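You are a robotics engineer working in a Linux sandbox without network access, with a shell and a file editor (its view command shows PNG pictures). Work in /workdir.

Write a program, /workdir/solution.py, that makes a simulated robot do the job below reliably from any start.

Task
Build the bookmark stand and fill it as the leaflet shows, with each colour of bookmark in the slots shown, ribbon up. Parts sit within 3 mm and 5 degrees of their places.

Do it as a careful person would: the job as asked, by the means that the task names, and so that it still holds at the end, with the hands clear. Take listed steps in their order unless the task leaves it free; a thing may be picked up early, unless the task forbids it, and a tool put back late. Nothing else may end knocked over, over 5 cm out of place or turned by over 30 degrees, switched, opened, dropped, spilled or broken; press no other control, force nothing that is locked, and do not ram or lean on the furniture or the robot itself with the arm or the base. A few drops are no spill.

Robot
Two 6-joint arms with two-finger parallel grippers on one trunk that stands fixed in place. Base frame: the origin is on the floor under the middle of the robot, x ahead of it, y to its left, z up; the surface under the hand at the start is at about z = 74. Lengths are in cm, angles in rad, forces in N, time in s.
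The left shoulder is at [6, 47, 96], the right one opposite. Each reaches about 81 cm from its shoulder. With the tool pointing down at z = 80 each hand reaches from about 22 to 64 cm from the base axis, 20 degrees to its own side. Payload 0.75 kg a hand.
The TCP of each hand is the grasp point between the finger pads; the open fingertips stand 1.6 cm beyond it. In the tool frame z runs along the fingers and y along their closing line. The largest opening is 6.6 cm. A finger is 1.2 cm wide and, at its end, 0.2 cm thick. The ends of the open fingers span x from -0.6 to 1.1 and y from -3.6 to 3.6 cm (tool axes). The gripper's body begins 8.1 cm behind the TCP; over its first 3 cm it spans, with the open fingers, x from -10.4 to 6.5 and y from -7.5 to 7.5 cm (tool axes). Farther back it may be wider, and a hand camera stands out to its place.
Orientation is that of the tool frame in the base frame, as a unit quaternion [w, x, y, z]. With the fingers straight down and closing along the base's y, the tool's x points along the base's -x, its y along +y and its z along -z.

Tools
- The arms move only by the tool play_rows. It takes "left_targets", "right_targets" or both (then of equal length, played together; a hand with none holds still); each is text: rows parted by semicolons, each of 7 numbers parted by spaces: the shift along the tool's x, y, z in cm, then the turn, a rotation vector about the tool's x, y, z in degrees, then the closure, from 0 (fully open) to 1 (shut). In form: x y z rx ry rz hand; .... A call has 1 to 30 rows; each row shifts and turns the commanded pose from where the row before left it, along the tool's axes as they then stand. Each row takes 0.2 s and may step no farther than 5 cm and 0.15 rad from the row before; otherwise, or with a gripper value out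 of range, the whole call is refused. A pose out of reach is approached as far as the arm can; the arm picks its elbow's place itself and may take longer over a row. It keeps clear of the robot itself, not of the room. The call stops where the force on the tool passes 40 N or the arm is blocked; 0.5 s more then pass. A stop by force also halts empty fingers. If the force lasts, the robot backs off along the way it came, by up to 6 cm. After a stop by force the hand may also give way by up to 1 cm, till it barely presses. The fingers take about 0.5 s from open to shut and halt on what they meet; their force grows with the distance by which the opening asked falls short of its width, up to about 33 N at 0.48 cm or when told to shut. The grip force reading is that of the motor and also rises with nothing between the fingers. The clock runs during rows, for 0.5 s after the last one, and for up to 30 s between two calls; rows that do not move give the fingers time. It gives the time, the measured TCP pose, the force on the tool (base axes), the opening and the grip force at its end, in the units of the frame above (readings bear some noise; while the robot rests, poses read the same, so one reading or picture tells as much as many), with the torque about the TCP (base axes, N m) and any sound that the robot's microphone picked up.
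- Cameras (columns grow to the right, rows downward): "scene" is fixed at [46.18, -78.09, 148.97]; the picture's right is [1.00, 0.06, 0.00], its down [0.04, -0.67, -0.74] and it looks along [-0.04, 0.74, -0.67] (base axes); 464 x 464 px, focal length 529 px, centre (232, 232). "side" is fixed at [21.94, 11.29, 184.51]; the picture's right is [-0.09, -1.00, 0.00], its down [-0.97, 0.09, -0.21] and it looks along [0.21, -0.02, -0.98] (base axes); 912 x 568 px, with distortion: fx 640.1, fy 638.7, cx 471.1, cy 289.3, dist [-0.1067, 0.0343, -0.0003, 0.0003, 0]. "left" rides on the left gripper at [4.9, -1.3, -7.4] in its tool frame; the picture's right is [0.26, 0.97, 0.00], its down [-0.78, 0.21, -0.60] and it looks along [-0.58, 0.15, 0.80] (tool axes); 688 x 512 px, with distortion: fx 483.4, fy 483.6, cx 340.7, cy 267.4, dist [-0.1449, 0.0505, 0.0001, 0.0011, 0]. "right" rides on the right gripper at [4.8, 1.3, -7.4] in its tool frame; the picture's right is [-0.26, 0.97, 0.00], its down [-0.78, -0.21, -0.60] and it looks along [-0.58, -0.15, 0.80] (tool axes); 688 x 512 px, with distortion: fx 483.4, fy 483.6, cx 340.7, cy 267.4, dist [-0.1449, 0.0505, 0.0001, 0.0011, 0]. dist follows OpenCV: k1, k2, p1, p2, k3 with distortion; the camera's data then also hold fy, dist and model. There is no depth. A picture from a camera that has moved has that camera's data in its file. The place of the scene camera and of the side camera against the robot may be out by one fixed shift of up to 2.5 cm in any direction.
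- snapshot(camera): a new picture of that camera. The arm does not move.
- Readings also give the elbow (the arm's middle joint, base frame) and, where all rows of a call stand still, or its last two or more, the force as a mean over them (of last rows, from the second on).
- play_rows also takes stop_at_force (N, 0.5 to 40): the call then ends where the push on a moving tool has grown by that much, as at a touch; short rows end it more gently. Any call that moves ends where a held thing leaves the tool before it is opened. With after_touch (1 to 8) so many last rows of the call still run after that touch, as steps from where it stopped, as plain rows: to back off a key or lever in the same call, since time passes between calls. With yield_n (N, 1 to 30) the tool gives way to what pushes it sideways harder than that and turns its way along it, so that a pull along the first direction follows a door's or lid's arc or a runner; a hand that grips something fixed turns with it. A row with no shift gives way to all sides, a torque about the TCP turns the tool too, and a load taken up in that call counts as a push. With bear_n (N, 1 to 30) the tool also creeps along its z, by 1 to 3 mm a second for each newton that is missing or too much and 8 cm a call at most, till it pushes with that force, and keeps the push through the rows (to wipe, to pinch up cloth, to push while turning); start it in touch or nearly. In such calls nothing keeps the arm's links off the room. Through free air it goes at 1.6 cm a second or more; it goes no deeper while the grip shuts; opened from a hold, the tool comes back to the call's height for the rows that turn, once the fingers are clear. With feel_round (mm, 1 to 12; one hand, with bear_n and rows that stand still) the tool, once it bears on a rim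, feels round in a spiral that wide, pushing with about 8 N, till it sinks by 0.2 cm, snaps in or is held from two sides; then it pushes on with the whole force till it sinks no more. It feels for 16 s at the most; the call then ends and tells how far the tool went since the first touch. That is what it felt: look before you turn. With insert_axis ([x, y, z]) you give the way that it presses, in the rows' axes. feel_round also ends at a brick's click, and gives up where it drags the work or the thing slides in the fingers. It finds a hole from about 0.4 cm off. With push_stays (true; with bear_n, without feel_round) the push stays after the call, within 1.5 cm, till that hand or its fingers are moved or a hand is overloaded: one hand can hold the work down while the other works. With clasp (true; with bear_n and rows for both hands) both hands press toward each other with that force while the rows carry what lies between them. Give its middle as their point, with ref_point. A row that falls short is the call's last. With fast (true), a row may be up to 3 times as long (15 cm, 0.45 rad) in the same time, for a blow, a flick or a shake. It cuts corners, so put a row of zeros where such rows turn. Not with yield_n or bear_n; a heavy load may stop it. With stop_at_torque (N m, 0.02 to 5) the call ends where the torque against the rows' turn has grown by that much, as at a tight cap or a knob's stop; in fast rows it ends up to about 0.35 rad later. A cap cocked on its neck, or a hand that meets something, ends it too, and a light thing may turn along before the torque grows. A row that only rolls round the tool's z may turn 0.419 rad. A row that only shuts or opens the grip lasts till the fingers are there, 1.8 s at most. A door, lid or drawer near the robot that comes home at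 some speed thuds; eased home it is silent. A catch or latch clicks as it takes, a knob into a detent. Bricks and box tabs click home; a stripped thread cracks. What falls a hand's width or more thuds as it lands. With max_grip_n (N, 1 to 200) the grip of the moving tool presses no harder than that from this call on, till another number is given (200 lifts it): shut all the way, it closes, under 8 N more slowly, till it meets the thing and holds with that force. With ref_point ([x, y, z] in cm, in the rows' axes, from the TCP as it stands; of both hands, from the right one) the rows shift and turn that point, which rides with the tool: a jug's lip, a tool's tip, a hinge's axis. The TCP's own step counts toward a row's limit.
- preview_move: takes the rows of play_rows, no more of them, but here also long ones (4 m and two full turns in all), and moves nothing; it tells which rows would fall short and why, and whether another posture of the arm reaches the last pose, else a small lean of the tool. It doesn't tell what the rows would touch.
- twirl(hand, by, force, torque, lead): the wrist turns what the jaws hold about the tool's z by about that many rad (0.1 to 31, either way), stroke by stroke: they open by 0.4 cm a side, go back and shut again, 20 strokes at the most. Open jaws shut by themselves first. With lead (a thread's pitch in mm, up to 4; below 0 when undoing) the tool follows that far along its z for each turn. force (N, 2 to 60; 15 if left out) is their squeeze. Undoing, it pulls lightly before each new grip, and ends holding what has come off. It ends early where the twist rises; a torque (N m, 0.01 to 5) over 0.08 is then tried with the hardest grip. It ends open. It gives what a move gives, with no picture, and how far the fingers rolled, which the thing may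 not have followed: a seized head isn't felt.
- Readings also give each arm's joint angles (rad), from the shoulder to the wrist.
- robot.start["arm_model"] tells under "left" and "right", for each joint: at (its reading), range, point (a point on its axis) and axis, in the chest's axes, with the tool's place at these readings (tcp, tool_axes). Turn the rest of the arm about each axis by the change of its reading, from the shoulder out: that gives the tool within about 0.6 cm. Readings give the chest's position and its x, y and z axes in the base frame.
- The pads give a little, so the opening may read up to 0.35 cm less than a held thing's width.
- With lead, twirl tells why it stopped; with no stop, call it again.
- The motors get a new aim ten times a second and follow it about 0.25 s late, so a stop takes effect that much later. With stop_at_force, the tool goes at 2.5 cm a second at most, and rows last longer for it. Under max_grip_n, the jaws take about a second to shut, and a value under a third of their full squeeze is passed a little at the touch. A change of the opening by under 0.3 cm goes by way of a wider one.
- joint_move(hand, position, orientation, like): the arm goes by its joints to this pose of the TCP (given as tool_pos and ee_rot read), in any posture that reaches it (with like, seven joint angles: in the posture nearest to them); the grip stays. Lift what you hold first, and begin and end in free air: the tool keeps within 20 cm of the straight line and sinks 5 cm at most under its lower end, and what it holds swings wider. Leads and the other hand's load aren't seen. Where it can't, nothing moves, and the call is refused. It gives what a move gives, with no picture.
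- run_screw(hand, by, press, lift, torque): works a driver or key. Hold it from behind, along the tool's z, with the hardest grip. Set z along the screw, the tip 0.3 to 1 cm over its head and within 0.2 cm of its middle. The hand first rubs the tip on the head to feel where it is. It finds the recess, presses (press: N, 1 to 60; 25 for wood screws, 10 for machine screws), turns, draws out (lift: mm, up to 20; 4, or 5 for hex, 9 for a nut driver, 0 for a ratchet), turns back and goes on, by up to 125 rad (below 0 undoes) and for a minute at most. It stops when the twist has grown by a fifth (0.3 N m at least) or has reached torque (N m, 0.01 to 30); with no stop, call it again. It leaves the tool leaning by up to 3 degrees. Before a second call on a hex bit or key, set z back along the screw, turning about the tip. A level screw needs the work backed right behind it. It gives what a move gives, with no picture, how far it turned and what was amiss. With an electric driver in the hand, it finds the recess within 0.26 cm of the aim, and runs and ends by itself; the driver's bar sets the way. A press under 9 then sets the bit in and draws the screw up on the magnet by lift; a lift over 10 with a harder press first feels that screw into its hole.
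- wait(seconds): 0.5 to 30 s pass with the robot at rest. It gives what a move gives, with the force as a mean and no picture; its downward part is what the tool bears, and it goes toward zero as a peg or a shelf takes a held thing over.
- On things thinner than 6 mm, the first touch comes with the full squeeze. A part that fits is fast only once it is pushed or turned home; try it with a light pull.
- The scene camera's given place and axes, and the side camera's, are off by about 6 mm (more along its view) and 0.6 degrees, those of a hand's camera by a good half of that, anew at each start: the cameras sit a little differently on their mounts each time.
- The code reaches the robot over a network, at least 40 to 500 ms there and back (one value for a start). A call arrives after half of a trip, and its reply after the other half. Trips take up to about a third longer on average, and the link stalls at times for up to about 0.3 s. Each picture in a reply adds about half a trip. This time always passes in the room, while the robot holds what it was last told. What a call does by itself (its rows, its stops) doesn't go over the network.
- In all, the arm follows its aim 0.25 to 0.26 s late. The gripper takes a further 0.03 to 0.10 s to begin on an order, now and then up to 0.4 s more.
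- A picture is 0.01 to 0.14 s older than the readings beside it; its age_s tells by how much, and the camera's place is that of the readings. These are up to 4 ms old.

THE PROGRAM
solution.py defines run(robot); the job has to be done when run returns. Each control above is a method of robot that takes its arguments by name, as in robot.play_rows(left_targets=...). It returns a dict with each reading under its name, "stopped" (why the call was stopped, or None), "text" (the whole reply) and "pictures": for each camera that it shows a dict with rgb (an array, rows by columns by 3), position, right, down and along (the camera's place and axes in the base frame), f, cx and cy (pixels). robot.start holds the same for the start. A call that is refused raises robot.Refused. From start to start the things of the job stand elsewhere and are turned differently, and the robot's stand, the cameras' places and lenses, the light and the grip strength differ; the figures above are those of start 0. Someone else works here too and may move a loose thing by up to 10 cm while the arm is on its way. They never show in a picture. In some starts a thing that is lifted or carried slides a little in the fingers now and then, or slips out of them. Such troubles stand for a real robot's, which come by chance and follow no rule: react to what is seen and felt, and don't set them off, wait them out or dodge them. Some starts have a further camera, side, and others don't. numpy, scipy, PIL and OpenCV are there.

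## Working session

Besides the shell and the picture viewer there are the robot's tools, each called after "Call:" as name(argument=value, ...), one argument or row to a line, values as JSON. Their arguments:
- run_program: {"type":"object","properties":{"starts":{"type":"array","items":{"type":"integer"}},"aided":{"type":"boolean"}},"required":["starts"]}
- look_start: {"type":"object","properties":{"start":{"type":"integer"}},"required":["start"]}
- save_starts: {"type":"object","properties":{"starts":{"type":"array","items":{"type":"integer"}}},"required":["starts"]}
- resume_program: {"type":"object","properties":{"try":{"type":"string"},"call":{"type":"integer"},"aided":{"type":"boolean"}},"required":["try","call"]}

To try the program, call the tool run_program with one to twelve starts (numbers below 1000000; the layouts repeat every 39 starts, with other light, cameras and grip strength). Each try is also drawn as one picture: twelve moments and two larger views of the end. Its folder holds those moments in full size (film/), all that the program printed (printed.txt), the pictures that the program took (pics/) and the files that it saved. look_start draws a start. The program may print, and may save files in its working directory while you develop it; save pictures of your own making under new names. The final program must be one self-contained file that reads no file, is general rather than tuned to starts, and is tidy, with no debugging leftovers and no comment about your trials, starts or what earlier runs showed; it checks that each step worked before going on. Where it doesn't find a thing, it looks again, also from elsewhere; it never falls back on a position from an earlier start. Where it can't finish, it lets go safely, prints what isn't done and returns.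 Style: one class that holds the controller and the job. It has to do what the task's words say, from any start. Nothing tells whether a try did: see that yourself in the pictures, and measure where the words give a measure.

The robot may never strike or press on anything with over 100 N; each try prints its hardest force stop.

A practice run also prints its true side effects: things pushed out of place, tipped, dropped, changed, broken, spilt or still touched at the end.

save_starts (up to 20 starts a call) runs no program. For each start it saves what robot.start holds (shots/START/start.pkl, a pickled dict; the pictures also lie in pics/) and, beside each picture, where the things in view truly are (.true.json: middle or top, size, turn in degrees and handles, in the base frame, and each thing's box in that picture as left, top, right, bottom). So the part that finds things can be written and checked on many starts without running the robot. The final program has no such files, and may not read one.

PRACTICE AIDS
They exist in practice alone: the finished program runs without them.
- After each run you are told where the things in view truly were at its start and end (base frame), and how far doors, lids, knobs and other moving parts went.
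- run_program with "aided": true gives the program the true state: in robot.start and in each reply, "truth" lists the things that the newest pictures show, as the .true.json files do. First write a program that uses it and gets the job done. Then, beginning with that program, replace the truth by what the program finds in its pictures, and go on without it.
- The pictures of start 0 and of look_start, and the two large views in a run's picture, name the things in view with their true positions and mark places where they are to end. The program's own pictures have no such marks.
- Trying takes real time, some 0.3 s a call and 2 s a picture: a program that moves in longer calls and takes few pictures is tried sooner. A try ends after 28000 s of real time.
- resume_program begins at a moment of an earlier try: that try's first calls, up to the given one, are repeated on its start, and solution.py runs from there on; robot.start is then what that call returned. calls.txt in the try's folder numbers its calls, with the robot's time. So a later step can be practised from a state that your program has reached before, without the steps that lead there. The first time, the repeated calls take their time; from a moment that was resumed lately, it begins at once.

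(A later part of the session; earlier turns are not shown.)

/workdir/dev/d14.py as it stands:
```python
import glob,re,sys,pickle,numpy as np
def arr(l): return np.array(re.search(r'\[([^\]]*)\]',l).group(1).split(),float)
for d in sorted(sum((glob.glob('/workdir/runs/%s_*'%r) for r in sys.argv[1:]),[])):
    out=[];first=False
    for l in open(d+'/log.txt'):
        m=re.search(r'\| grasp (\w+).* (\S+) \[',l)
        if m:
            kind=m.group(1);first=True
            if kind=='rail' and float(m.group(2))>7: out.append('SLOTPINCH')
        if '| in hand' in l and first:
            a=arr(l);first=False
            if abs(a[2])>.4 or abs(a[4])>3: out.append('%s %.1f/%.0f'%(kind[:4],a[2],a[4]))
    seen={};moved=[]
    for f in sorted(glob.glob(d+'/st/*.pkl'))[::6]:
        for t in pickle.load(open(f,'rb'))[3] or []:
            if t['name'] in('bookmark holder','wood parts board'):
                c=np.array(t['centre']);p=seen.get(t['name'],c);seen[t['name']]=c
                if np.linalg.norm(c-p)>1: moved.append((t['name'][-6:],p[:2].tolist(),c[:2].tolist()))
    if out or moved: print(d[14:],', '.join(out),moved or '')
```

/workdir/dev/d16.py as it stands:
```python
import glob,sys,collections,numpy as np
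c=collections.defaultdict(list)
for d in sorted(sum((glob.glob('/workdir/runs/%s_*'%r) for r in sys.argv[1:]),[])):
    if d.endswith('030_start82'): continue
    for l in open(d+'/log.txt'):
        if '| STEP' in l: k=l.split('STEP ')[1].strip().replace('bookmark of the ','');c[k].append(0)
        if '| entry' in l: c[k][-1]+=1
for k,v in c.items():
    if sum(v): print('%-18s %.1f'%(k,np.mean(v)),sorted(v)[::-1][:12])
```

Call:
run_program(
  starts=[80,81,82,88,25,31,32],
  aided=true,
)

```text
start 80: the program ran to its end; ended at 1123 s after 593 calls; force stops 0; side effects: none; picture: runs/031_start80/film.png
truly, at the start (base frame, cm): bookmark stand base middle [49.0, -6.3, 74.7], turned -91.0 degrees; stepped side middle [58.9, 29.7, 80.1], turned -90.0 degrees; stepped side middle [58.9, 15.3, 80.1], turned -90.0 degrees; slotted rail middle [35.7, -7.8, 75.1], turned -78.0 degrees; slotted rail middle [45.7, 22.5, 75.9], turned -90.0 degrees; pink sign middle [50.3, 22.5, 76.8], turned -90.0 degrees; blue back board middle [54.5, 22.5, 77.6], turned -90.0 degrees; green bookmark middle [54.1, -40.7, 82.7], turned -79.0 degrees; pink bookmark middle [46.4, -48.1, 82.7], turned -79.0 degrees; yellow bookmark middle [42.7, -31.1, 82.7], turned -79.0 degrees; blue bookmark middle [52.7, -35.0, 82.7], turned -79.0 degrees; yellow bookmark middle [55.2, -46.4, 82.7], turned -79.0 degrees; blue bookmark middle [45.3, -42.4, 82.7], turned -79.0 degrees; green bookmark middle [44.2, -36.7, 82.7], turned -79.0 degrees; pink bookmark middle [51.9, -29.3, 82.7], turned -79.0 degrees; bookmark holder middle [49.0, -38.7, 75.6], turned -79.0 degrees
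truly, at the end (base frame, cm): bookmark stand base middle [29.2, 3.9, 74.7], turned -90.0 degrees; stepped side middle [29.2, -7.3, 77.7], turned 0.0 degrees; stepped side middle [29.2, 15.1, 77.7], turned 0.0 degrees; slotted rail middle [32.6, 4.0, 80.5], turned 90.0 degrees; slotted rail middle [27.0, 4.0, 77.3], turned -90.0 degrees; pink sign middle [23.8, 3.9, 77.6], turned -90.0 degrees; blue back board middle [34.6, 3.9, 81.4], turned -90.0 degrees; green bookmark middle [32.8, 1.5, 87.8], turned -90.0 degrees; pink bookmark middle [26.9, 6.5, 84.6], turned -90.0 degrees; yellow bookmark middle [27.0, 1.5, 84.6], turned -90.0 degrees; blue bookmark middle [32.4, 6.6, 87.8], turned -90.0 degrees; yellow bookmark middle [32.6, 11.7, 87.8], turned -89.0 degrees; blue bookmark middle [27.2, -3.6, 84.6], turned -90.0 degrees; green bookmark middle [26.8, 11.6, 84.6], turned -90.0 degrees; pink bookmark middle [32.4, -3.7, 87.8], turned -90.0 degrees; bookmark holder middle [49.0, -38.7, 75.6], turned -79.0 degrees
The stand is built and filled.

start 81: the program ran to its end; ended at 1259 s after 628 calls; force stops 0; side effects: none; picture: runs/031_start81/film.png
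truly, at the start (base frame, cm): bookmark stand base middle [50.0, -2.1, 74.7], turned 180.0 degrees; stepped side middle [63.9, 34.7, 80.1], turned -90.0 degrees; stepped side middle [63.9, 20.3, 80.1], turned -90.0 degrees; slotted rail middle [37.0, 21.3, 75.5], turned 57.0 degrees; slotted rail middle [50.7, 27.5, 75.9], turned -90.0 degrees; pink sign middle [55.3, 27.5, 76.8], turned -90.0 degrees; blue back board middle [59.5, 27.5, 77.6], turned -90.0 degrees; green bookmark middle [58.4, -35.6, 82.7], turned -87.0 degrees; pink bookmark middle [49.7, -41.8, 82.7], turned -87.0 degrees; yellow bookmark middle [48.5, -24.5, 82.7], turned -87.0 degrees; blue bookmark middle [57.8, -29.8, 82.7], turned -87.0 degrees; yellow bookmark middle [58.7, -41.4, 82.7], turned -87.0 degrees; blue bookmark middle [49.4, -36.1, 82.7], turned -87.0 degrees; green bookmark middle [49.1, -30.3, 82.7], turned -87.0 degrees; pink bookmark middle [57.8, -24.0, 82.7], turned -87.0 degrees; wood parts board middle [54.5, 27.5, 75.9], turned -90.0 degrees
truly, at the end (base frame, cm): bookmark stand base middle [30.1, 3.6, 74.7], turned -92.0 degrees; stepped side middle [29.7, -7.6, 77.7], turned -2.0 degrees; stepped side middle [30.5, 14.8, 77.7], turned -2.0 degrees; slotted rail middle [33.5, 3.5, 80.5], turned -92.0 degrees; slotted rail middle [27.9, 3.7, 77.3], turned -92.0 degrees; pink sign middle [24.7, 3.7, 77.6], turned -92.0 degrees; blue back board middle [35.4, 3.4, 81.4], turned -92.0 degrees; green bookmark middle [33.1, 0.9, 87.8], turned 88.0 degrees; pink bookmark middle [27.9, 6.2, 84.6], turned 88.0 degrees; yellow bookmark middle [27.6, 1.2, 84.6], turned 88.0 degrees; blue bookmark middle [33.4, 6.0, 87.8], turned 88.0 degrees; yellow bookmark middle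 [33.7, 11.2, 87.8], turned 89.0 degrees; blue bookmark middle [27.4, -3.9, 84.6], turned 88.0 degrees; green bookmark middle [27.9, 11.4, 84.6], turned 88.0 degrees; pink bookmark middle [33.4, -4.2, 87.8], turned 88.0 degrees; bookmark holder middle [53.6, -32.9, 75.6], turned -87.0 degrees
The stand is built and filled.

start 82: the program ran to its end; ended at 1012 s after 558 calls; force stops 0; side effects: none; picture: runs/031_start82/film.png
truly, at the start (base frame, cm): bookmark stand base middle [53.2, -6.4, 74.7], turned -88.0 degrees; stepped side middle [63.9, 34.7, 80.1], turned -90.0 degrees; stepped side middle [63.9, 20.3, 80.1], turned -90.0 degrees; slotted rail middle [34.2, -0.1, 75.1], turned 57.0 degrees; slotted rail middle [43.0, 32.7, 75.9], turned 53.0 degrees; pink sign middle [55.3, 27.5, 76.8], turned -90.0 degrees; blue back board middle [59.5, 27.5, 77.6], turned -90.0 degrees; green bookmark middle [58.1, -37.0, 82.7], turned -91.0 degrees; pink bookmark middle [49.1, -42.7, 82.7], turned -91.0 degrees; yellow bookmark middle [48.9, -25.3, 82.7], turned -91.0 degrees; blue bookmark middle [57.9, -31.2, 82.7], turned -91.0 degrees; yellow bookmark middle [58.1, -42.8, 82.7], turned -91.0 degrees; blue bookmark middle [49.1, -36.9, 82.7], turned -91.0 degrees; green bookmark middle [49.2, -31.1, 82.7], turned -91.0 degrees; pink bookmark middle [58.2, -25.4, 82.7], turned -91.0 degrees; wood parts board middle [54.5, 27.5, 75.9], turned -90.0 degrees
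truly, at the end (base frame, cm): bookmark stand base middle [30.2, 3.8, 74.7], turned -93.0 degrees; stepped side middle [29.6, -7.4, 77.7], turned -3.0 degrees; stepped side middle [30.8, 15.0, 77.7], turned -3.0 degrees; slotted rail middle [28.0, 3.9, 77.3], turned 87.0 degrees; slotted rail middle [33.5, 3.6, 80.5], turned -93.0 degrees; pink sign middle [24.8, 4.1, 77.6], turned -93.0 degrees; blue back board middle [35.5, 3.5, 81.4], turned -93.0 degrees; green bookmark middle [33.4, 1.1, 87.8], turned 87.0 degrees; pink bookmark middle [28.3, 6.5, 84.6], turned 87.0 degrees; yellow bookmark middle [27.9, 1.4, 84.6], turned 86.0 degrees; blue bookmark middle [33.4, 6.2, 87.8], turned 87.0 degrees; yellow bookmark middle [34.1, 11.2, 87.8], turned 87.0 degrees; blue bookmark middle [27.6, -3.6, 84.6], turned 86.0 degrees; green bookmark middle [28.6, 11.5, 84.6], turned 87.0 degrees; pink bookmark middle [32.9, -4.0, 87.8], turned 87.0 degrees; bookmark holder middle [47.3, -32.5, 75.6], turned -73.0 degrees
The stand is built and filled.

start 88: the program ran to its end; ended at 1034 s after 564 calls; force stops 0; side effects: none; picture: runs/031_start88/film.png
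truly, at the start (base frame, cm): bookmark stand base middle [51.9, -6.2, 74.7], turned -179.0 degrees; stepped side middle [63.3, 35.9, 80.1], turned -89.0 degrees; stepped side middle [63.6, 21.5, 80.1], turned -89.0 degrees; slotted rail middle [50.1, 17.8, 75.9], turned -89.0 degrees; slotted rail middle [34.8, 19.4, 75.1], turned 77.0 degrees; pink sign middle [54.9, 28.5, 76.8], turned -89.0 degrees; blue back board middle [59.1, 28.6, 77.6], turned -89.0 degrees; green bookmark middle [58.6, -34.6, 82.7], turned -87.0 degrees; pink bookmark middle [50.0, -40.9, 82.7], turned -87.0 degrees; yellow bookmark middle [48.7, -23.6, 82.7], turned -87.0 degrees; blue bookmark middle [58.0, -28.9, 82.7], turned -87.0 degrees; yellow bookmark middle [59.0, -40.4, 82.7], turned -87.0 degrees; blue bookmark middle [49.6, -35.1, 82.7], turned -87.0 degrees; green bookmark middle [49.3, -29.3, 82.7], turned -87.0 degrees; pink bookmark middle [58.0, -23.1, 82.7], turned -87.0 degrees; wood parts board middle [54.1, 28.5, 75.9], turned -89.0 degrees
truly, at the end (base frame, cm): bookmark stand base middle [29.7, 4.0, 74.7], turned -92.0 degrees; stepped side middle [29.4, -7.1, 77.7], turned -2.0 degrees; stepped side middle [30.1, 15.2, 77.7], turned -2.0 degrees; slotted rail middle [27.5, 4.1, 77.3], turned 88.0 degrees; slotted rail middle [33.1, 4.0, 80.5], turned 88.0 degrees; pink sign middle [24.3, 4.2, 77.6], turned -92.0 degrees; blue back board middle [35.1, 3.9, 81.4], turned -92.0 degrees; green bookmark middle [32.8, 1.5, 87.8], turned 88.0 degrees; pink bookmark middle [27.8, 6.5, 84.6], turned 88.0 degrees; yellow bookmark middle [27.2, 1.5, 84.6], turned 88.0 degrees; blue bookmark middle [33.2, 6.6, 87.8], turned 89.0 degrees; yellow bookmark middle [33.3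, 11.6, 87.8], turned 89.0 degrees; blue bookmark middle [27.5, -3.7, 84.6], turned 88.0 degrees; green bookmark middle [27.5, 11.7, 84.6], turned 88.0 degrees; pink bookmark middle [32.9, -3.6, 87.8], turned 88.0 degrees; bookmark holder middle [53.8, -32.0, 75.6], turned -87.0 degrees
Trouble: the rail 2 slipped out of the fingers.
The stand is built and filled.

start 25: the program ran to its end; ended at 402 s after 230 calls; force stops 0; side effects: none; picture: runs/031_start25/film.png
truly, at the start (base frame, cm): bookmark stand base middle [49.3, 6.7, 74.7], turned -99.0 degrees; stepped side middle [58.9, 44.7, 80.1], turned -90.0 degrees; stepped side middle [58.9, 30.3, 80.1], turned -90.0 degrees; slotted rail middle [42.7, 38.9, 75.9], turned 100.0 degrees; slotted rail middle [32.9, 30.5, 75.1], turned -91.0 degrees; pink sign middle [50.3, 37.5, 76.8], turned -90.0 degrees; blue back board middle [54.5, 37.5, 77.6], turned -90.0 degrees; green bookmark middle [53.6, -25.2, 82.7], turned -88.0 degrees; pink bookmark middle [44.8, -31.4, 82.7], turned -88.0 degrees; yellow bookmark middle [43.8, -14.0, 82.7], turned -88.0 degrees; blue bookmark middle [53.0, -19.4, 82.7], turned -88.0 degrees; yellow bookmark middle [53.8, -31.0, 82.7], turned -88.0 degrees; blue bookmark middle [44.6, -25.6, 82.7], turned -88.0 degrees; green bookmark middle [44.3, -19.8, 82.7], turned -88.0 degrees; pink bookmark middle [53.1, -13.6, 82.7], turned -88.0 degrees; wood parts board middle [49.5, 37.5, 75.9], turned -90.0 degrees
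truly, at the end (base frame, cm): bookmark stand base middle [29.5, 4.0, 74.7], turned -88.0 degrees; stepped side middle [30.0, -7.2, 77.7], turned 2.0 degrees; stepped side middle [29.1, 15.2, 77.7], turned 2.0 degrees; slotted rail middle [32.9, 4.1, 80.5], turned -88.0 degrees; slotted rail middle [34.8, 33.9, 75.2], turned 87.0 degrees; pink sign middle [50.3, 37.5, 76.8], turned -90.0 degrees; blue back board middle [34.9, 4.2, 81.4], turned -88.0 degrees; green bookmark middle [53.6, -25.2, 82.7], turned -88.0 degrees; pink bookmark middle [44.8, -31.4, 82.7], turned -88.0 degrees; yellow bookmark middle [43.8, -14.0, 82.7], turned -88.0 degrees; blue bookmark middle [53.0, -19.4, 82.7], turned -88.0 degrees; yellow bookmark middle [53.8, -31.0, 82.7], turned -88.0 degrees; blue bookmark middle [44.6, -25.6, 82.7], turned -88.0 degrees; green bookmark middle [44.3, -19.8, 82.7], turned -88.0 degrees; pink bookmark middle [53.1, -13.6, 82.7], turned -88.0 degrees; wood parts board middle [49.5, 37.5, 75.9], turned -90.0 degrees
Trouble: the rail 2 has moved.
Trouble: the rail 2 slipped out of the fingers.
Cannot find: rail 2.
Not in place: front rail, sign, green bookmark of the front row, pink bookmark of the front row, yellow bookmark of the front row, blue bookmark of the front row, yellow bookmark of the back row, blue bookmark of the back row, green bookmark of the back row, pink bookmark of the back row.

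start 31: the program ran to its end; ended at 1108 s after 583 calls; force stops 0; side effects: none; picture: runs/031_start31/film.png
truly, at the start (base frame, cm): bookmark stand base middle [52.8, 1.6, 74.7], turned -98.0 degrees; stepped side middle [58.9, 39.7, 80.1], turned -90.0 degrees; stepped side middle [58.9, 25.3, 80.1], turned -90.0 degrees; slotted rail middle [31.9, 6.8, 75.1], turned 109.0 degrees; slotted rail middle [35.0, 36.8, 75.6], turned -62.0 degrees; pink sign middle [50.3, 32.5, 76.8], turned -90.0 degrees; blue back board middle [54.5, 32.5, 77.6], turned -90.0 degrees; green bookmark middle [53.2, -29.9, 82.7], turned -90.0 degrees; pink bookmark middle [44.2, -35.7, 82.7], turned -90.0 degrees; yellow bookmark middle [43.9, -18.3, 82.7], turned -90.0 degrees; blue bookmark middle [52.9, -24.1, 82.7], turned -90.0 degrees; yellow bookmark middle [53.2, -35.7, 82.7], turned -90.0 degrees; blue bookmark middle [44.2, -29.9, 82.7], turned -90.0 degrees; green bookmark middle [44.2, -24.1, 82.7], turned -90.0 degrees; pink bookmark middle [53.2, -18.3, 82.7], turned -90.0 degrees; wood parts board middle [49.5, 32.5, 75.9], turned -90.0 degrees
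truly, at the end (base frame, cm): bookmark stand base middle [29.6, 3.6, 74.7], turned -88.0 degrees; stepped side middle [29.9, -7.5, 77.7], turned 2.0 degrees; stepped side middle [29.2, 14.9, 77.7], turned 2.0 degrees; slotted rail middle [27.4, 3.6, 77.3], turned -88.0 degrees; slotted rail middle [33.0, 3.8, 80.5], turned -88.0 degrees; pink sign middle [24.1, 3.5, 77.6], turned -88.0 degrees; blue back board middle [34.9, 3.8, 81.4], turned -88.0 degrees; green bookmark middle [33.1, 1.2, 87.8], turned 92.0 degrees; pink bookmark middle [27.5, 6.1, 84.6], turned 92.0 degrees; yellow bookmark middle [27.5, 1.0, 84.6], turned 91.0 degrees; blue bookmark middle [32.9, 6.3, 87.8], turned 92.0 degrees; yellow bookmark middle [33.0, 11.4, 87.8], turned 92.0 degrees; blue bookmark middle [27.3, -4.0, 84.6], turned 92.0 degrees; green bookmark middle [27.3, 11.2, 84.6], turned 92.0 degrees; pink bookmark middle [33.4, -3.8, 87.8], turned 92.0 degrees; bookmark holder middle [48.5, -27.0, 75.6], turned -90.0 degrees
Trouble: the holder came up with the bookmark 2.
The stand is built and filled.

start 32: the program ran to its end; ended at 1098 s after 635 calls; force stops 0; side effects: none; picture: runs/031_start32/film.png
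truly, at the start (base frame, cm): bookmark stand base middle [51.9, -6.4, 74.7], turned -162.0 degrees; stepped side middle [63.9, 34.7, 80.1], turned -90.0 degrees; stepped side middle [63.9, 20.3, 80.1], turned -90.0 degrees; slotted rail middle [45.3, 27.5, 75.9], turned -90.0 degrees; slotted rail middle [38.0, 29.6, 75.1], turned 77.0 degrees; pink sign middle [55.3, 27.5, 76.8], turned -90.0 degrees; blue back board middle [59.5, 27.5, 77.6], turned -90.0 degrees; green bookmark middle [58.4, -38.2, 82.7], turned -89.0 degrees; pink bookmark middle [49.5, -44.2, 82.7], turned -89.0 degrees; yellow bookmark middle [48.8, -26.8, 82.7], turned -89.0 degrees; blue bookmark middle [57.9, -32.4, 82.7], turned -89.0 degrees; yellow bookmark middle [58.5, -44.0, 82.7], turned -89.0 degrees; blue bookmark middle [49.4, -38.4, 82.7], turned -89.0 degrees; green bookmark middle [49.2, -32.6, 82.7], turned -89.0 degrees; pink bookmark middle [58.1, -26.6, 82.7], turned -89.0 degrees
truly, at the end (base frame, cm): bookmark stand base middle [29.7, 3.5, 74.7], turned -93.0 degrees; stepped side middle [29.2, -7.7, 77.7], turned -3.0 degrees; stepped side middle [30.2, 14.7, 77.7], turned -3.0 degrees; slotted rail middle [27.5, 3.6, 77.3], turned -93.0 degrees; slotted rail middle [33.2, 3.4, 80.5], turned -93.0 degrees; pink sign middle [24.3, 3.7, 77.6], turned -93.0 degrees; blue back board middle [35.1, 3.2, 81.4], turned -93.0 degrees; green bookmark middle [33.3, 0.9, 87.8], turned -93.0 degrees; pink bookmark middle [27.4, 6.2, 84.6], turned -93.0 degrees; yellow bookmark middle [27.4, 1.1, 84.6], turned -93.0 degrees; blue bookmark middle [33.5, 6.0, 87.8], turned -93.0 degrees; yellow bookmark middle [33.3, 11.1, 87.8], turned -93.0 degrees; blue bookmark middle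 [27.0, -3.9, 84.6], turned -93.0 degrees; green bookmark middle [27.7, 11.3, 84.6], turned -93.0 degrees; pink bookmark middle [32.6, -4.2, 87.8], turned -93.0 degrees; bookmark holder middle [53.6, -35.4, 75.6], turned -89.0 degrees
Trouble: the side 2 slipped out of the fingers.
Trouble: the rail 2 slipped out of the fingers.
The stand is built and filled.
```

```bash
cd /workdir/dev; export OMP_NUM_THREADS=1; python3 d16.py 031; for s in 25 88 32; do echo == $s; ./lg 031_$s | grep -B4 -A6 DROP | grep -E '^[0-9]' | cut -c1-100; done; ./lg 031_31 | grep -B4 -A3 "came up" | cut -c1-100; grep -c DROP ../runs/0{26,27,29,30}_*/log.txt | grep -v ':0'
```

```text
right side         1.0 [1, 1, 1, 1, 1, 1, 1]
left side          1.0 [1, 1, 1, 1, 1, 1, 1]
back board         2.0 [2, 2, 2, 2, 2, 2, 2]
back rail          2.7 [7, 2, 2, 2, 2, 2, 2]
front rail         2.0 [4, 2, 2, 2, 2, 2, 0]
sign               2.3 [4, 2, 2, 2, 2, 2]
green front row    1.5 [2, 2, 2, 1, 1, 1]
pink front row     1.0 [1, 1, 1, 1, 1, 1]
yellow front row   1.0 [1, 1, 1, 1, 1, 1]
blue front row     1.3 [2, 2, 1, 1, 1, 1]
yellow back row    1.2 [2, 1, 1, 1, 1, 1]
blue back row      1.2 [2, 1, 1, 1, 1, 1]
green back row     1.0 [1, 1, 1, 1, 1, 1]
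pink back row      1.5 [3, 2, 1, 1, 1, 1]
== 25
162 grasp rail 2 .45 [0. 0. 1.] 0 -88.054 12.001
169 at grasp [.06 .03 -.02 -.01 .11 -.41]
170 width 2.32 [.07 -.08 .08 .22 .13 -.42]
173 TEXT ['heard: thud', 'stopped in row 13 (left hand): the held thing left the tool; the commanded
173 DROP rail 2 [36.25 20.42 89.27 -.79 6.12 -89.71] .0 chest axes: [[1.0, -.0001, -.0001], [.0001, 
173 TROUBLE the rail 2 slipped out of the fingers
226 STEP retire
230 DONE ['front rail', 'sign', 'green bookmark of the front row', 'pink bookmark of the front row',
230 END real 445 cpu 46
== 88
177 grasp rail 2 .45 [0. 0. 1.] 0 -91.737 12.001
183 at grasp [-0. -.07 -.01 0. .07 .09]
184 width 2.31 [.04 -.05 -.01 .01 .06 .15]
185 TEXT ['stopped in row 7 (left hand): the held thing left the tool; the commanded pose is now the
185 DROP rail 2 [44.5 28.26 78.39 -8.97 9.07 -88.46] .0 hest position: [-.01, .0, 96.0]
185 TROUBLE the rail 2 slipped out of the fingers
187 grasp rail 2 .45 [0. 0. 1.] 0 88.308 12.001
194 at grasp [.06 .08 -.05 -.35 .06 .22]
195 width 2.34 [.11 -.07 .13 .21 .19 .14]
== 32
76 grasp side 2 1.865 [.5 0. 1.2] 15 -2.272 12.001
80 at grasp [.06 .06 -.14 -.14 .07 -.07]
81 width .56 [.06 -.01 -.19 .14 .14 -.22]
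84 TEXT ['stopped in row 3 (left hand): the held thing left the tool; the commanded pose is now the 
84 DROP side 2 [64.06 20.46 81.76 9.04 -8.15 -89.14] .0 st position: [-.0, -.01, 96.01]
84 TROUBLE the side 2 slipped out of the fingers
87 grasp side 2 1.813 [.5 0. 1.2] 15 -2.266 12.001
94 at grasp [-.01 .06 -.06 -.18 -.07 -.11]
95 width .56 [0. .01 -.06 -.01 -.02 .01]
171 grasp rail 2 .45 [0. 0. 1.] 0 -92.575 12.001
177 at grasp [.04 -.12 -.03 -.02 .16 .02]
178 width 2.32 [.01 -.07 -.04 -.07 .14 .03]
179 TEXT ['stopped in row 7 (left hand): the held thing left the tool; the commanded pose is now the
179 DROP rail 2 [45.14 27.69 78.36 -8.76 9.33 -89.67] .0 st position: [-.0, -.01, 96.01]
179 TROUBLE the rail 2 slipped out of the fingers
181 grasp rail 2 .45 [0. 0. 1.] 0 -92.584 12.001
188 at grasp [-.05 -.04 .09 .18 .18 -.01]
189 width 2.34 [-.07 -.04 .12 .15 .11 -.04]
444 grasp bookmark 2 .0 [0. 0. 12.2] -10 -88.612 .0
451 at grasp [-.01 .1 .2 -.16 -.06 -.06]
452 width .18 [.02 .02 .2 .07 .01 .02]
455 support holder .189 .39
459 TROUBLE the holder came up with the bookmark 2
461 grasp bookmark 2 .0 [0. 0. 12.2] -10 -88.621 .0
465 at grasp [.19 -.01 .11 .05 -.03 .3]
468 width .18 [-.12 .07 .24 .04 .2 -.16]
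../runs/030_start81/log.txt:1
```

```bash
cd /workdir/dev; export OMP_NUM_THREADS=1; python3 d14.py 026 027 029 030 031 | cut -c1-200; grep DROP ../runs/0*/log.txt | cut -c9-100; K=0.6 C=3 python3 rep.py 031_25:167 177 179 031_31:455 450 463
```

```text
027_start23 side 0.4/-0 
027_start25 book 0.4/-1 
027_start27 book 0.5/-2 
027_start31 book -0.8/1 
027_start32 book -0.6/0 
029_start19 book -0.2/3 
029_start20 side -0.2/4, back 0.4/-0, sign -0.8/2, book -0.5/-1, book 0.5/-0 
029_start33 book -0.2/6 
029_start34 side -0.3/4, book 0.5/-0, book 0.6/-0 
029_start35 book -0.4/-1 
029_start36 back -1.0/-0, book 0.3/4 
029_start38 book 0.5/0 
030_start80 book -0.3/4 
030_start82 book -0.4/-1 
030_start83 book 0.4/-0, book 0.5/-0 
030_start84 book 0.5/-0 
030_start85 book 0.4/-0 
030_start86 side -0.4/5 
030_start87 book 0.5/1 
030_start88 side -0.5/4 
030_start89 book -0.5/-2, book 0.5/1 
031_start31 side -0.6/7, book -0.5/0 
031_start80 book -0.6/-0, book -0.6/-1 
031_start81 side -0.3/4 
031_start82  [('holder', [53.5, -34.0], [47.5, -32.5])]
031_start88 back -0.7/1, sign -0.4/0 
014_start4/log.txt:188|371| DROP back board [  25.38   14.93   80.79   20.94   -6.05 -109.96
015_start13/log.txt:105|181| DROP rail 2 [33.3   4.03 85.14  0.5  -0.1  90.94] 0.0 st positi
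015_start5/log.txt:128|260| DROP rail 1 [49.85 27.7  78.38  1.4   0.4  89.91] 0.0 3]
024_start19/log.txt:139|237| DROP rail 1 [46.09 37.59 78.43  0.26 -0.35 89.02] 0.0 est posit
024_start19/log.txt:157|273| DROP rail 1 [ 39.19  28.04  90.97   2.73  -0.19 124.53] 0.0 st 
024_start20/log.txt:125|218| DROP rail 1 [32.63  9.78 92.19 -1.23 -0.52 58.64] 0.0 st positi
030_start81/log.txt:141|259| DROP rail 2 [ 50.32  27.32  78.27   0.63  -1.08 -89.77] 0.0 22]
031_start25/log.txt:173|291| DROP rail 2 [ 36.25  20.42  89.27  -0.79   6.12 -89.71] 0.0 che
031_start32/log.txt:84|149| DROP side 2 [ 64.06  20.46  81.76   9.04  -8.15 -89.14] 0.0 st p
031_start32/log.txt:179|304| DROP rail 2 [ 45.14  27.69  78.36  -8.76   9.33 -89.67] 0.0 st 
031_start88/log.txt:185|322| DROP rail 2 [ 44.5   28.26  78.39  -8.97   9.07 -88.46] 0.0 hes
```

View /workdir/my/m.jpg

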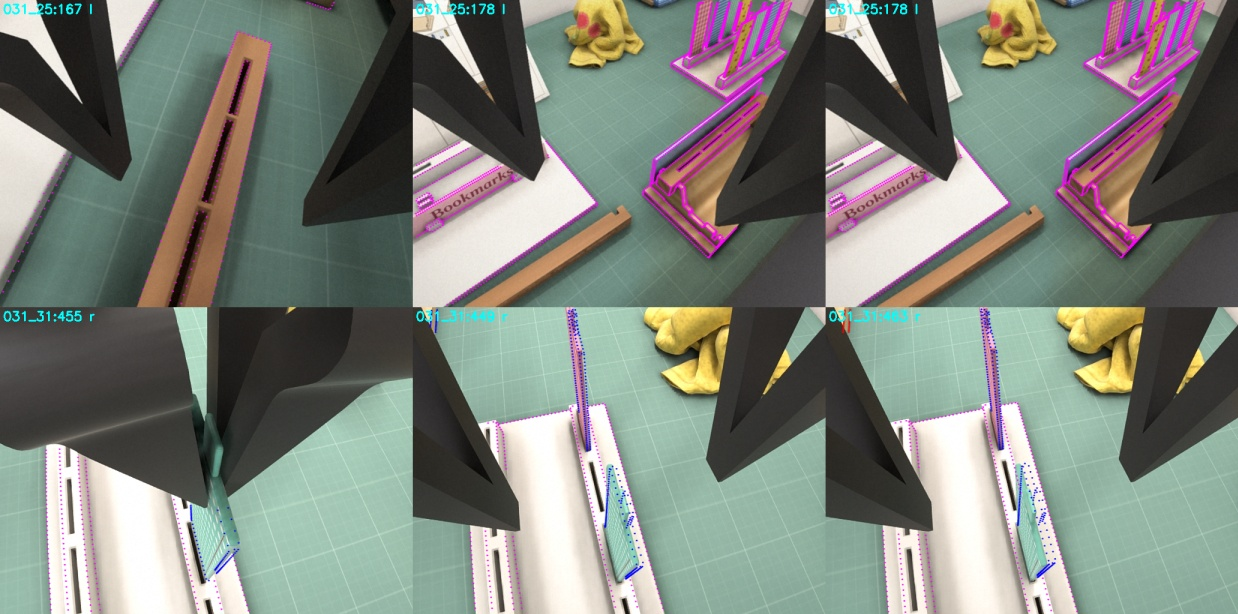

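```bash
cd /workdir/dev; wc -l geo.py parts.py arm.py vis.py core.py plan.py find.py job.py; cat build.py; cat parts.py
```

```text
  126 geo.py
  122 parts.py
  136 arm.py
  283 vis.py
  359 core.py
  134 plan.py
  135 find.py
  523 job.py
 1818 total
"""build.py [tail.py]  -> dev/sol.py (library) and solution.py (= library + tail); 'final' strips dev lines"""
import sys,os,re
D='/workdir/dev/'
s=open(D+'geo.py').read()
for f in ['parts','arm','vis','core','plan','find','job']:
    if os.path.exists(D+f+'.py'):
        t=open(D+f+'.py').read().split('#---\n',1)[1]
        s+=t if t.startswith('\n') else '\n\n'+t
open(D+'sol.py','w').write(s)
if sys.argv[1:]==['final']:
    s=''.join(l for l in s.splitlines(True) if '#DEV' not in l and 'self.note(' not in l)
    s=re.sub(r'\n\n\n(    \S)',r'\n\n\1',s)
    open('/workdir/solution.py','w').write(s)
elif sys.argv[1:]:
    open('/workdir/solution.py','w').write(s+''.join('\n\n'+open(D+f).read().split('#---\n',1)[-1] for f in ['hook.py']+[a for a in sys.argv[1:] if a!='dev']))
from geo import *
#---
TABLE = 74.0
WIDEST = 6.6
FINGERTIP = np.array([0.3, 0, 1.6])
BASE_TOP = 1.4
SIDE_X = 11.2
SLOTS = (-7.65, -2.55, 2.55, 7.65)
SLOT_FLOOR = 0.7
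HALF_TURN = flat(0, 0, 0, 180)


def leaflet_steps():
    """What goes where on the base, in the leaflet's order. The sign's side is -y.

    The gates are the heights above its place at which an edge of the part has to find a slot or a notch.
    The back rail goes in slanted, so that a finger fits between it and the back board, and drops flat when let go.
    The asides are the angles off the front from which the free hand may watch; the front row hides the back row.
    """
    rails = {"back": flat(0, 3.4, BASE_TOP + 4.0), "front": flat(0, -2.2, BASE_TOP + 0.8)}
    steps = [("right side", "side", flat(SIDE_X, 0, BASE_TOP, 90), [1.0]),
             ("left side", "side", flat(-SIDE_X, 0, BASE_TOP, 90), [1.0]),
             ("back board", "back board", flat(0, 5.4, BASE_TOP + 3.2), [2.4, 1.0]),
             ("back rail", "rail", rails["back"], [1.6, 0.8]),
             ("front rail", "rail", rails["front"], [1.6, 0.8]),
             ("sign", "sign", flat(0, -5.4, BASE_TOP + 0.2), [2.2, 1.0])]
    for row, colours in (("front", "green pink yellow blue"), ("back", "yellow blue green pink")):
        steps += [(f"{colour} bookmark of the {row} row", colour, rails[row] @ frame((x, 0, SLOT_FLOOR)), [1.5])
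                  for x, colour in zip(SLOTS, colours.split())]
    hinge = apply(rails["back"], (0, -1.2, 0.8))
    slants = {"back rail": frame(hinge, turn("x", 12)) @ frame(-hinge)}
    return [Record(label=label, kind=kind, pose=pose, gates=gates, slant=slants.get(label, np.eye(4)),
                   asides=(135, 115, 20) if "back row" in label else (45, 20, 70), part=None, done=False)
            for label, kind, pose, gates in steps]


def leading_points(name):
    """The two points of a part that have to find their way in."""
    x, z = {"side": (3.5, -1), "bookmark": (2.25, 0)}.get(name.split()[0], (SIDE_X, 0))
    return np.array([(-x, 0, z), (x, 0, z)])


def base_shape():
    edges = block(-12.8, 12.8, -6.5, 6.5, 0, BASE_TOP)
    solids = [(-10.86, 10.86, -6.5, 6.5, 0, BASE_TOP), (-12.8, 12.8, -6.5, -3.54, 0, BASE_TOP),
              (-12.8, 12.8, 3.54, 6.5, 0, BASE_TOP), (11.66, 12.8, -6.5, 6.5, 0, BASE_TOP),
              (-12.8, -11.66, -6.5, 6.5, 0, BASE_TOP)]
    for x in (-SIDE_X, SIDE_X):
        edges += rim(x - 0.34, x + 0.34, -3.54, 3.54, BASE_TOP - 0.13)
    return shape(edges, solids, "pine")


def side_shape():
    def notch(middle, half, floor, top):
        return [(middle + half + 0.12, top), (middle + half, top - 0.12), (middle + half, floor),
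                (middle - half, floor), (middle - half, top - 0.12), (middle - half - 0.12, top)]

    outline = [(-6.4, 0), (-3.5, 0), (-3.5, -1), (3.5, -1), (3.5, 0), (6.4, 0), (6.4, 5.3), (6.1, 5.6),
               *notch(5.4, 0.25, 4.2, 5.6), *notch(3.4, 1.25, 4.8, 5.6), (1.3, 5.6), (0.2, 2.4),
               *notch(-2.2, 1.25, 1.6, 2.4), *notch(-5.4, 0.25, 1.2, 2.4), (-6.1, 2.4), (-6.4, 2.1)]
    columns = [(-6.4, 6.4, 0, 1.2), (-3.5, 3.5, -1, 1.6), (-6.4, -5.65, 0, 2.25), (-5.15, -3.45, 0, 2.33),
               (-0.95, 6.4, 0, 2.33), (0.82, 6.4, 0, 4.2), (1.05, 5.15, 0, 4.8), (1.3, 2.15, 0, 5.53),
               (4.65, 5.15, 0, 5.53), (5.65, 6.4, 0, 5.35)]
    return shape(prism(outline, -0.3, 0.3), [(a, b, -0.3, 0.3, c, d) for a, b, c, d in columns], "ply", 0.2)


def notched(half, height, depth):
    """Edges and boxes of a cross piece with a notch for each side."""
    outline = [(-12.6, 0)]
    for x in (-SIDE_X, SIDE_X):
        outline += [(x - 0.47, 0), (x - 0.35, 0.12), (x - 0.35, depth),
                    (x + 0.35, depth), (x + 0.35, 0.12), (x + 0.47, 0)]
    outline += [(12.6, 0), (12.6, height), (-12.6, height)]
    spans = [(-12.6, 12.6, depth), (-10.8, 10.8, 0), (11.6, 12.6, 0), (-12.6, -11.6, 0)]
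    return prism(outline, -half, half), [(a, b, -half, half, z, height) for a, b, z in spans]


def rail_shape():
    edges, _ = notched(1.2, 2.2, 0.8)
    solids = notched(1.2, 2.0, 0.8)[1] + [(-12.6, 12.6, 0.33, 1.2, 0.8, 2.2), (-12.6, 12.6, -1.2, -0.33, 0.8, 2.2)]
    for x in SLOTS:
        edges += rim(x - 2.3, x + 2.3, -0.2, 0.2, 2.07)
    return shape(edges, solids, "orange")


def bookmark_shape(colour):
    edges = block(-2.25, 2.25, -0.15, 0.15, 0, 14) + block(-0.53, 0.53, -0.08, 0.08, 13.8, 15.35)
    solids = [(-2.21, 2.21, -0.12, 0.12, 0.03, 13.97), (-0.47, 0.47, -0.03, 0.03, 14, 15.3)]
    return shape(edges, solids, colour, rounding=0.08)


def blocks_shape(solids):
    return shape([edge for solid in solids for edge in block(*solid)], solids, "white", 0.4)


def rack_shape():
    clips = [(x - 1, x + 1, y + d - 0.3, y + d + 0.3, 0.8, 2.0)
             for x in (-7, 7) for y in (0.8, 5.0) for d in (-0.58, 0.58)]
    return blocks_shape([(-14, 14, -11, 11, 0, 0.8), (-12.7, 12.7, 8.3, 10.5, 0.8, 3.8)] + clips)


def holder_shape():
    return blocks_shape([(-13, 13, -7.5, 7.5, 0, 1.0)]
                        + [(-11.8, 11.8, y - 0.8, y + 0.8, 1.0, 3.2) for y in (-4.5, 4.5)])


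def finger_corners(opening, side):
    """The last 3 cm of a finger in the tool frame: four corners at its end, four farther up."""
    corners = np.array([(-0.21, 0, 1.6), (0.81, 0, 1.6), (0.81, 0.16, 1.6), (-0.21, 0.16, 1.6),
                        (-1.15, 0.25, -1.4), (1.45, 0.25, -1.4), (1.45, 1.38, -1.4), (-1.15, 1.38, -1.4)])
    return (corners + (0, opening / 2, 0)) * (1, side, 1)


def fingers_shape():
    """The outline of the open fingers as the hand's own camera sees it."""
    edges = []
    for side in (-1, 1):
        corners = finger_corners(WIDEST, side)
        inward, x, z = np.array([0.0, -side, 0]), np.array([1.0, 0, 0]), np.array([0.0, 0, 1])
        edges += [(corners[0], corners[1], inward, z, True), (corners[0], corners[4], inward, -x, True),
                  (corners[2], corners[6], x, -inward, True)]
    return shape(edges, [], "grey", 0.05)
```

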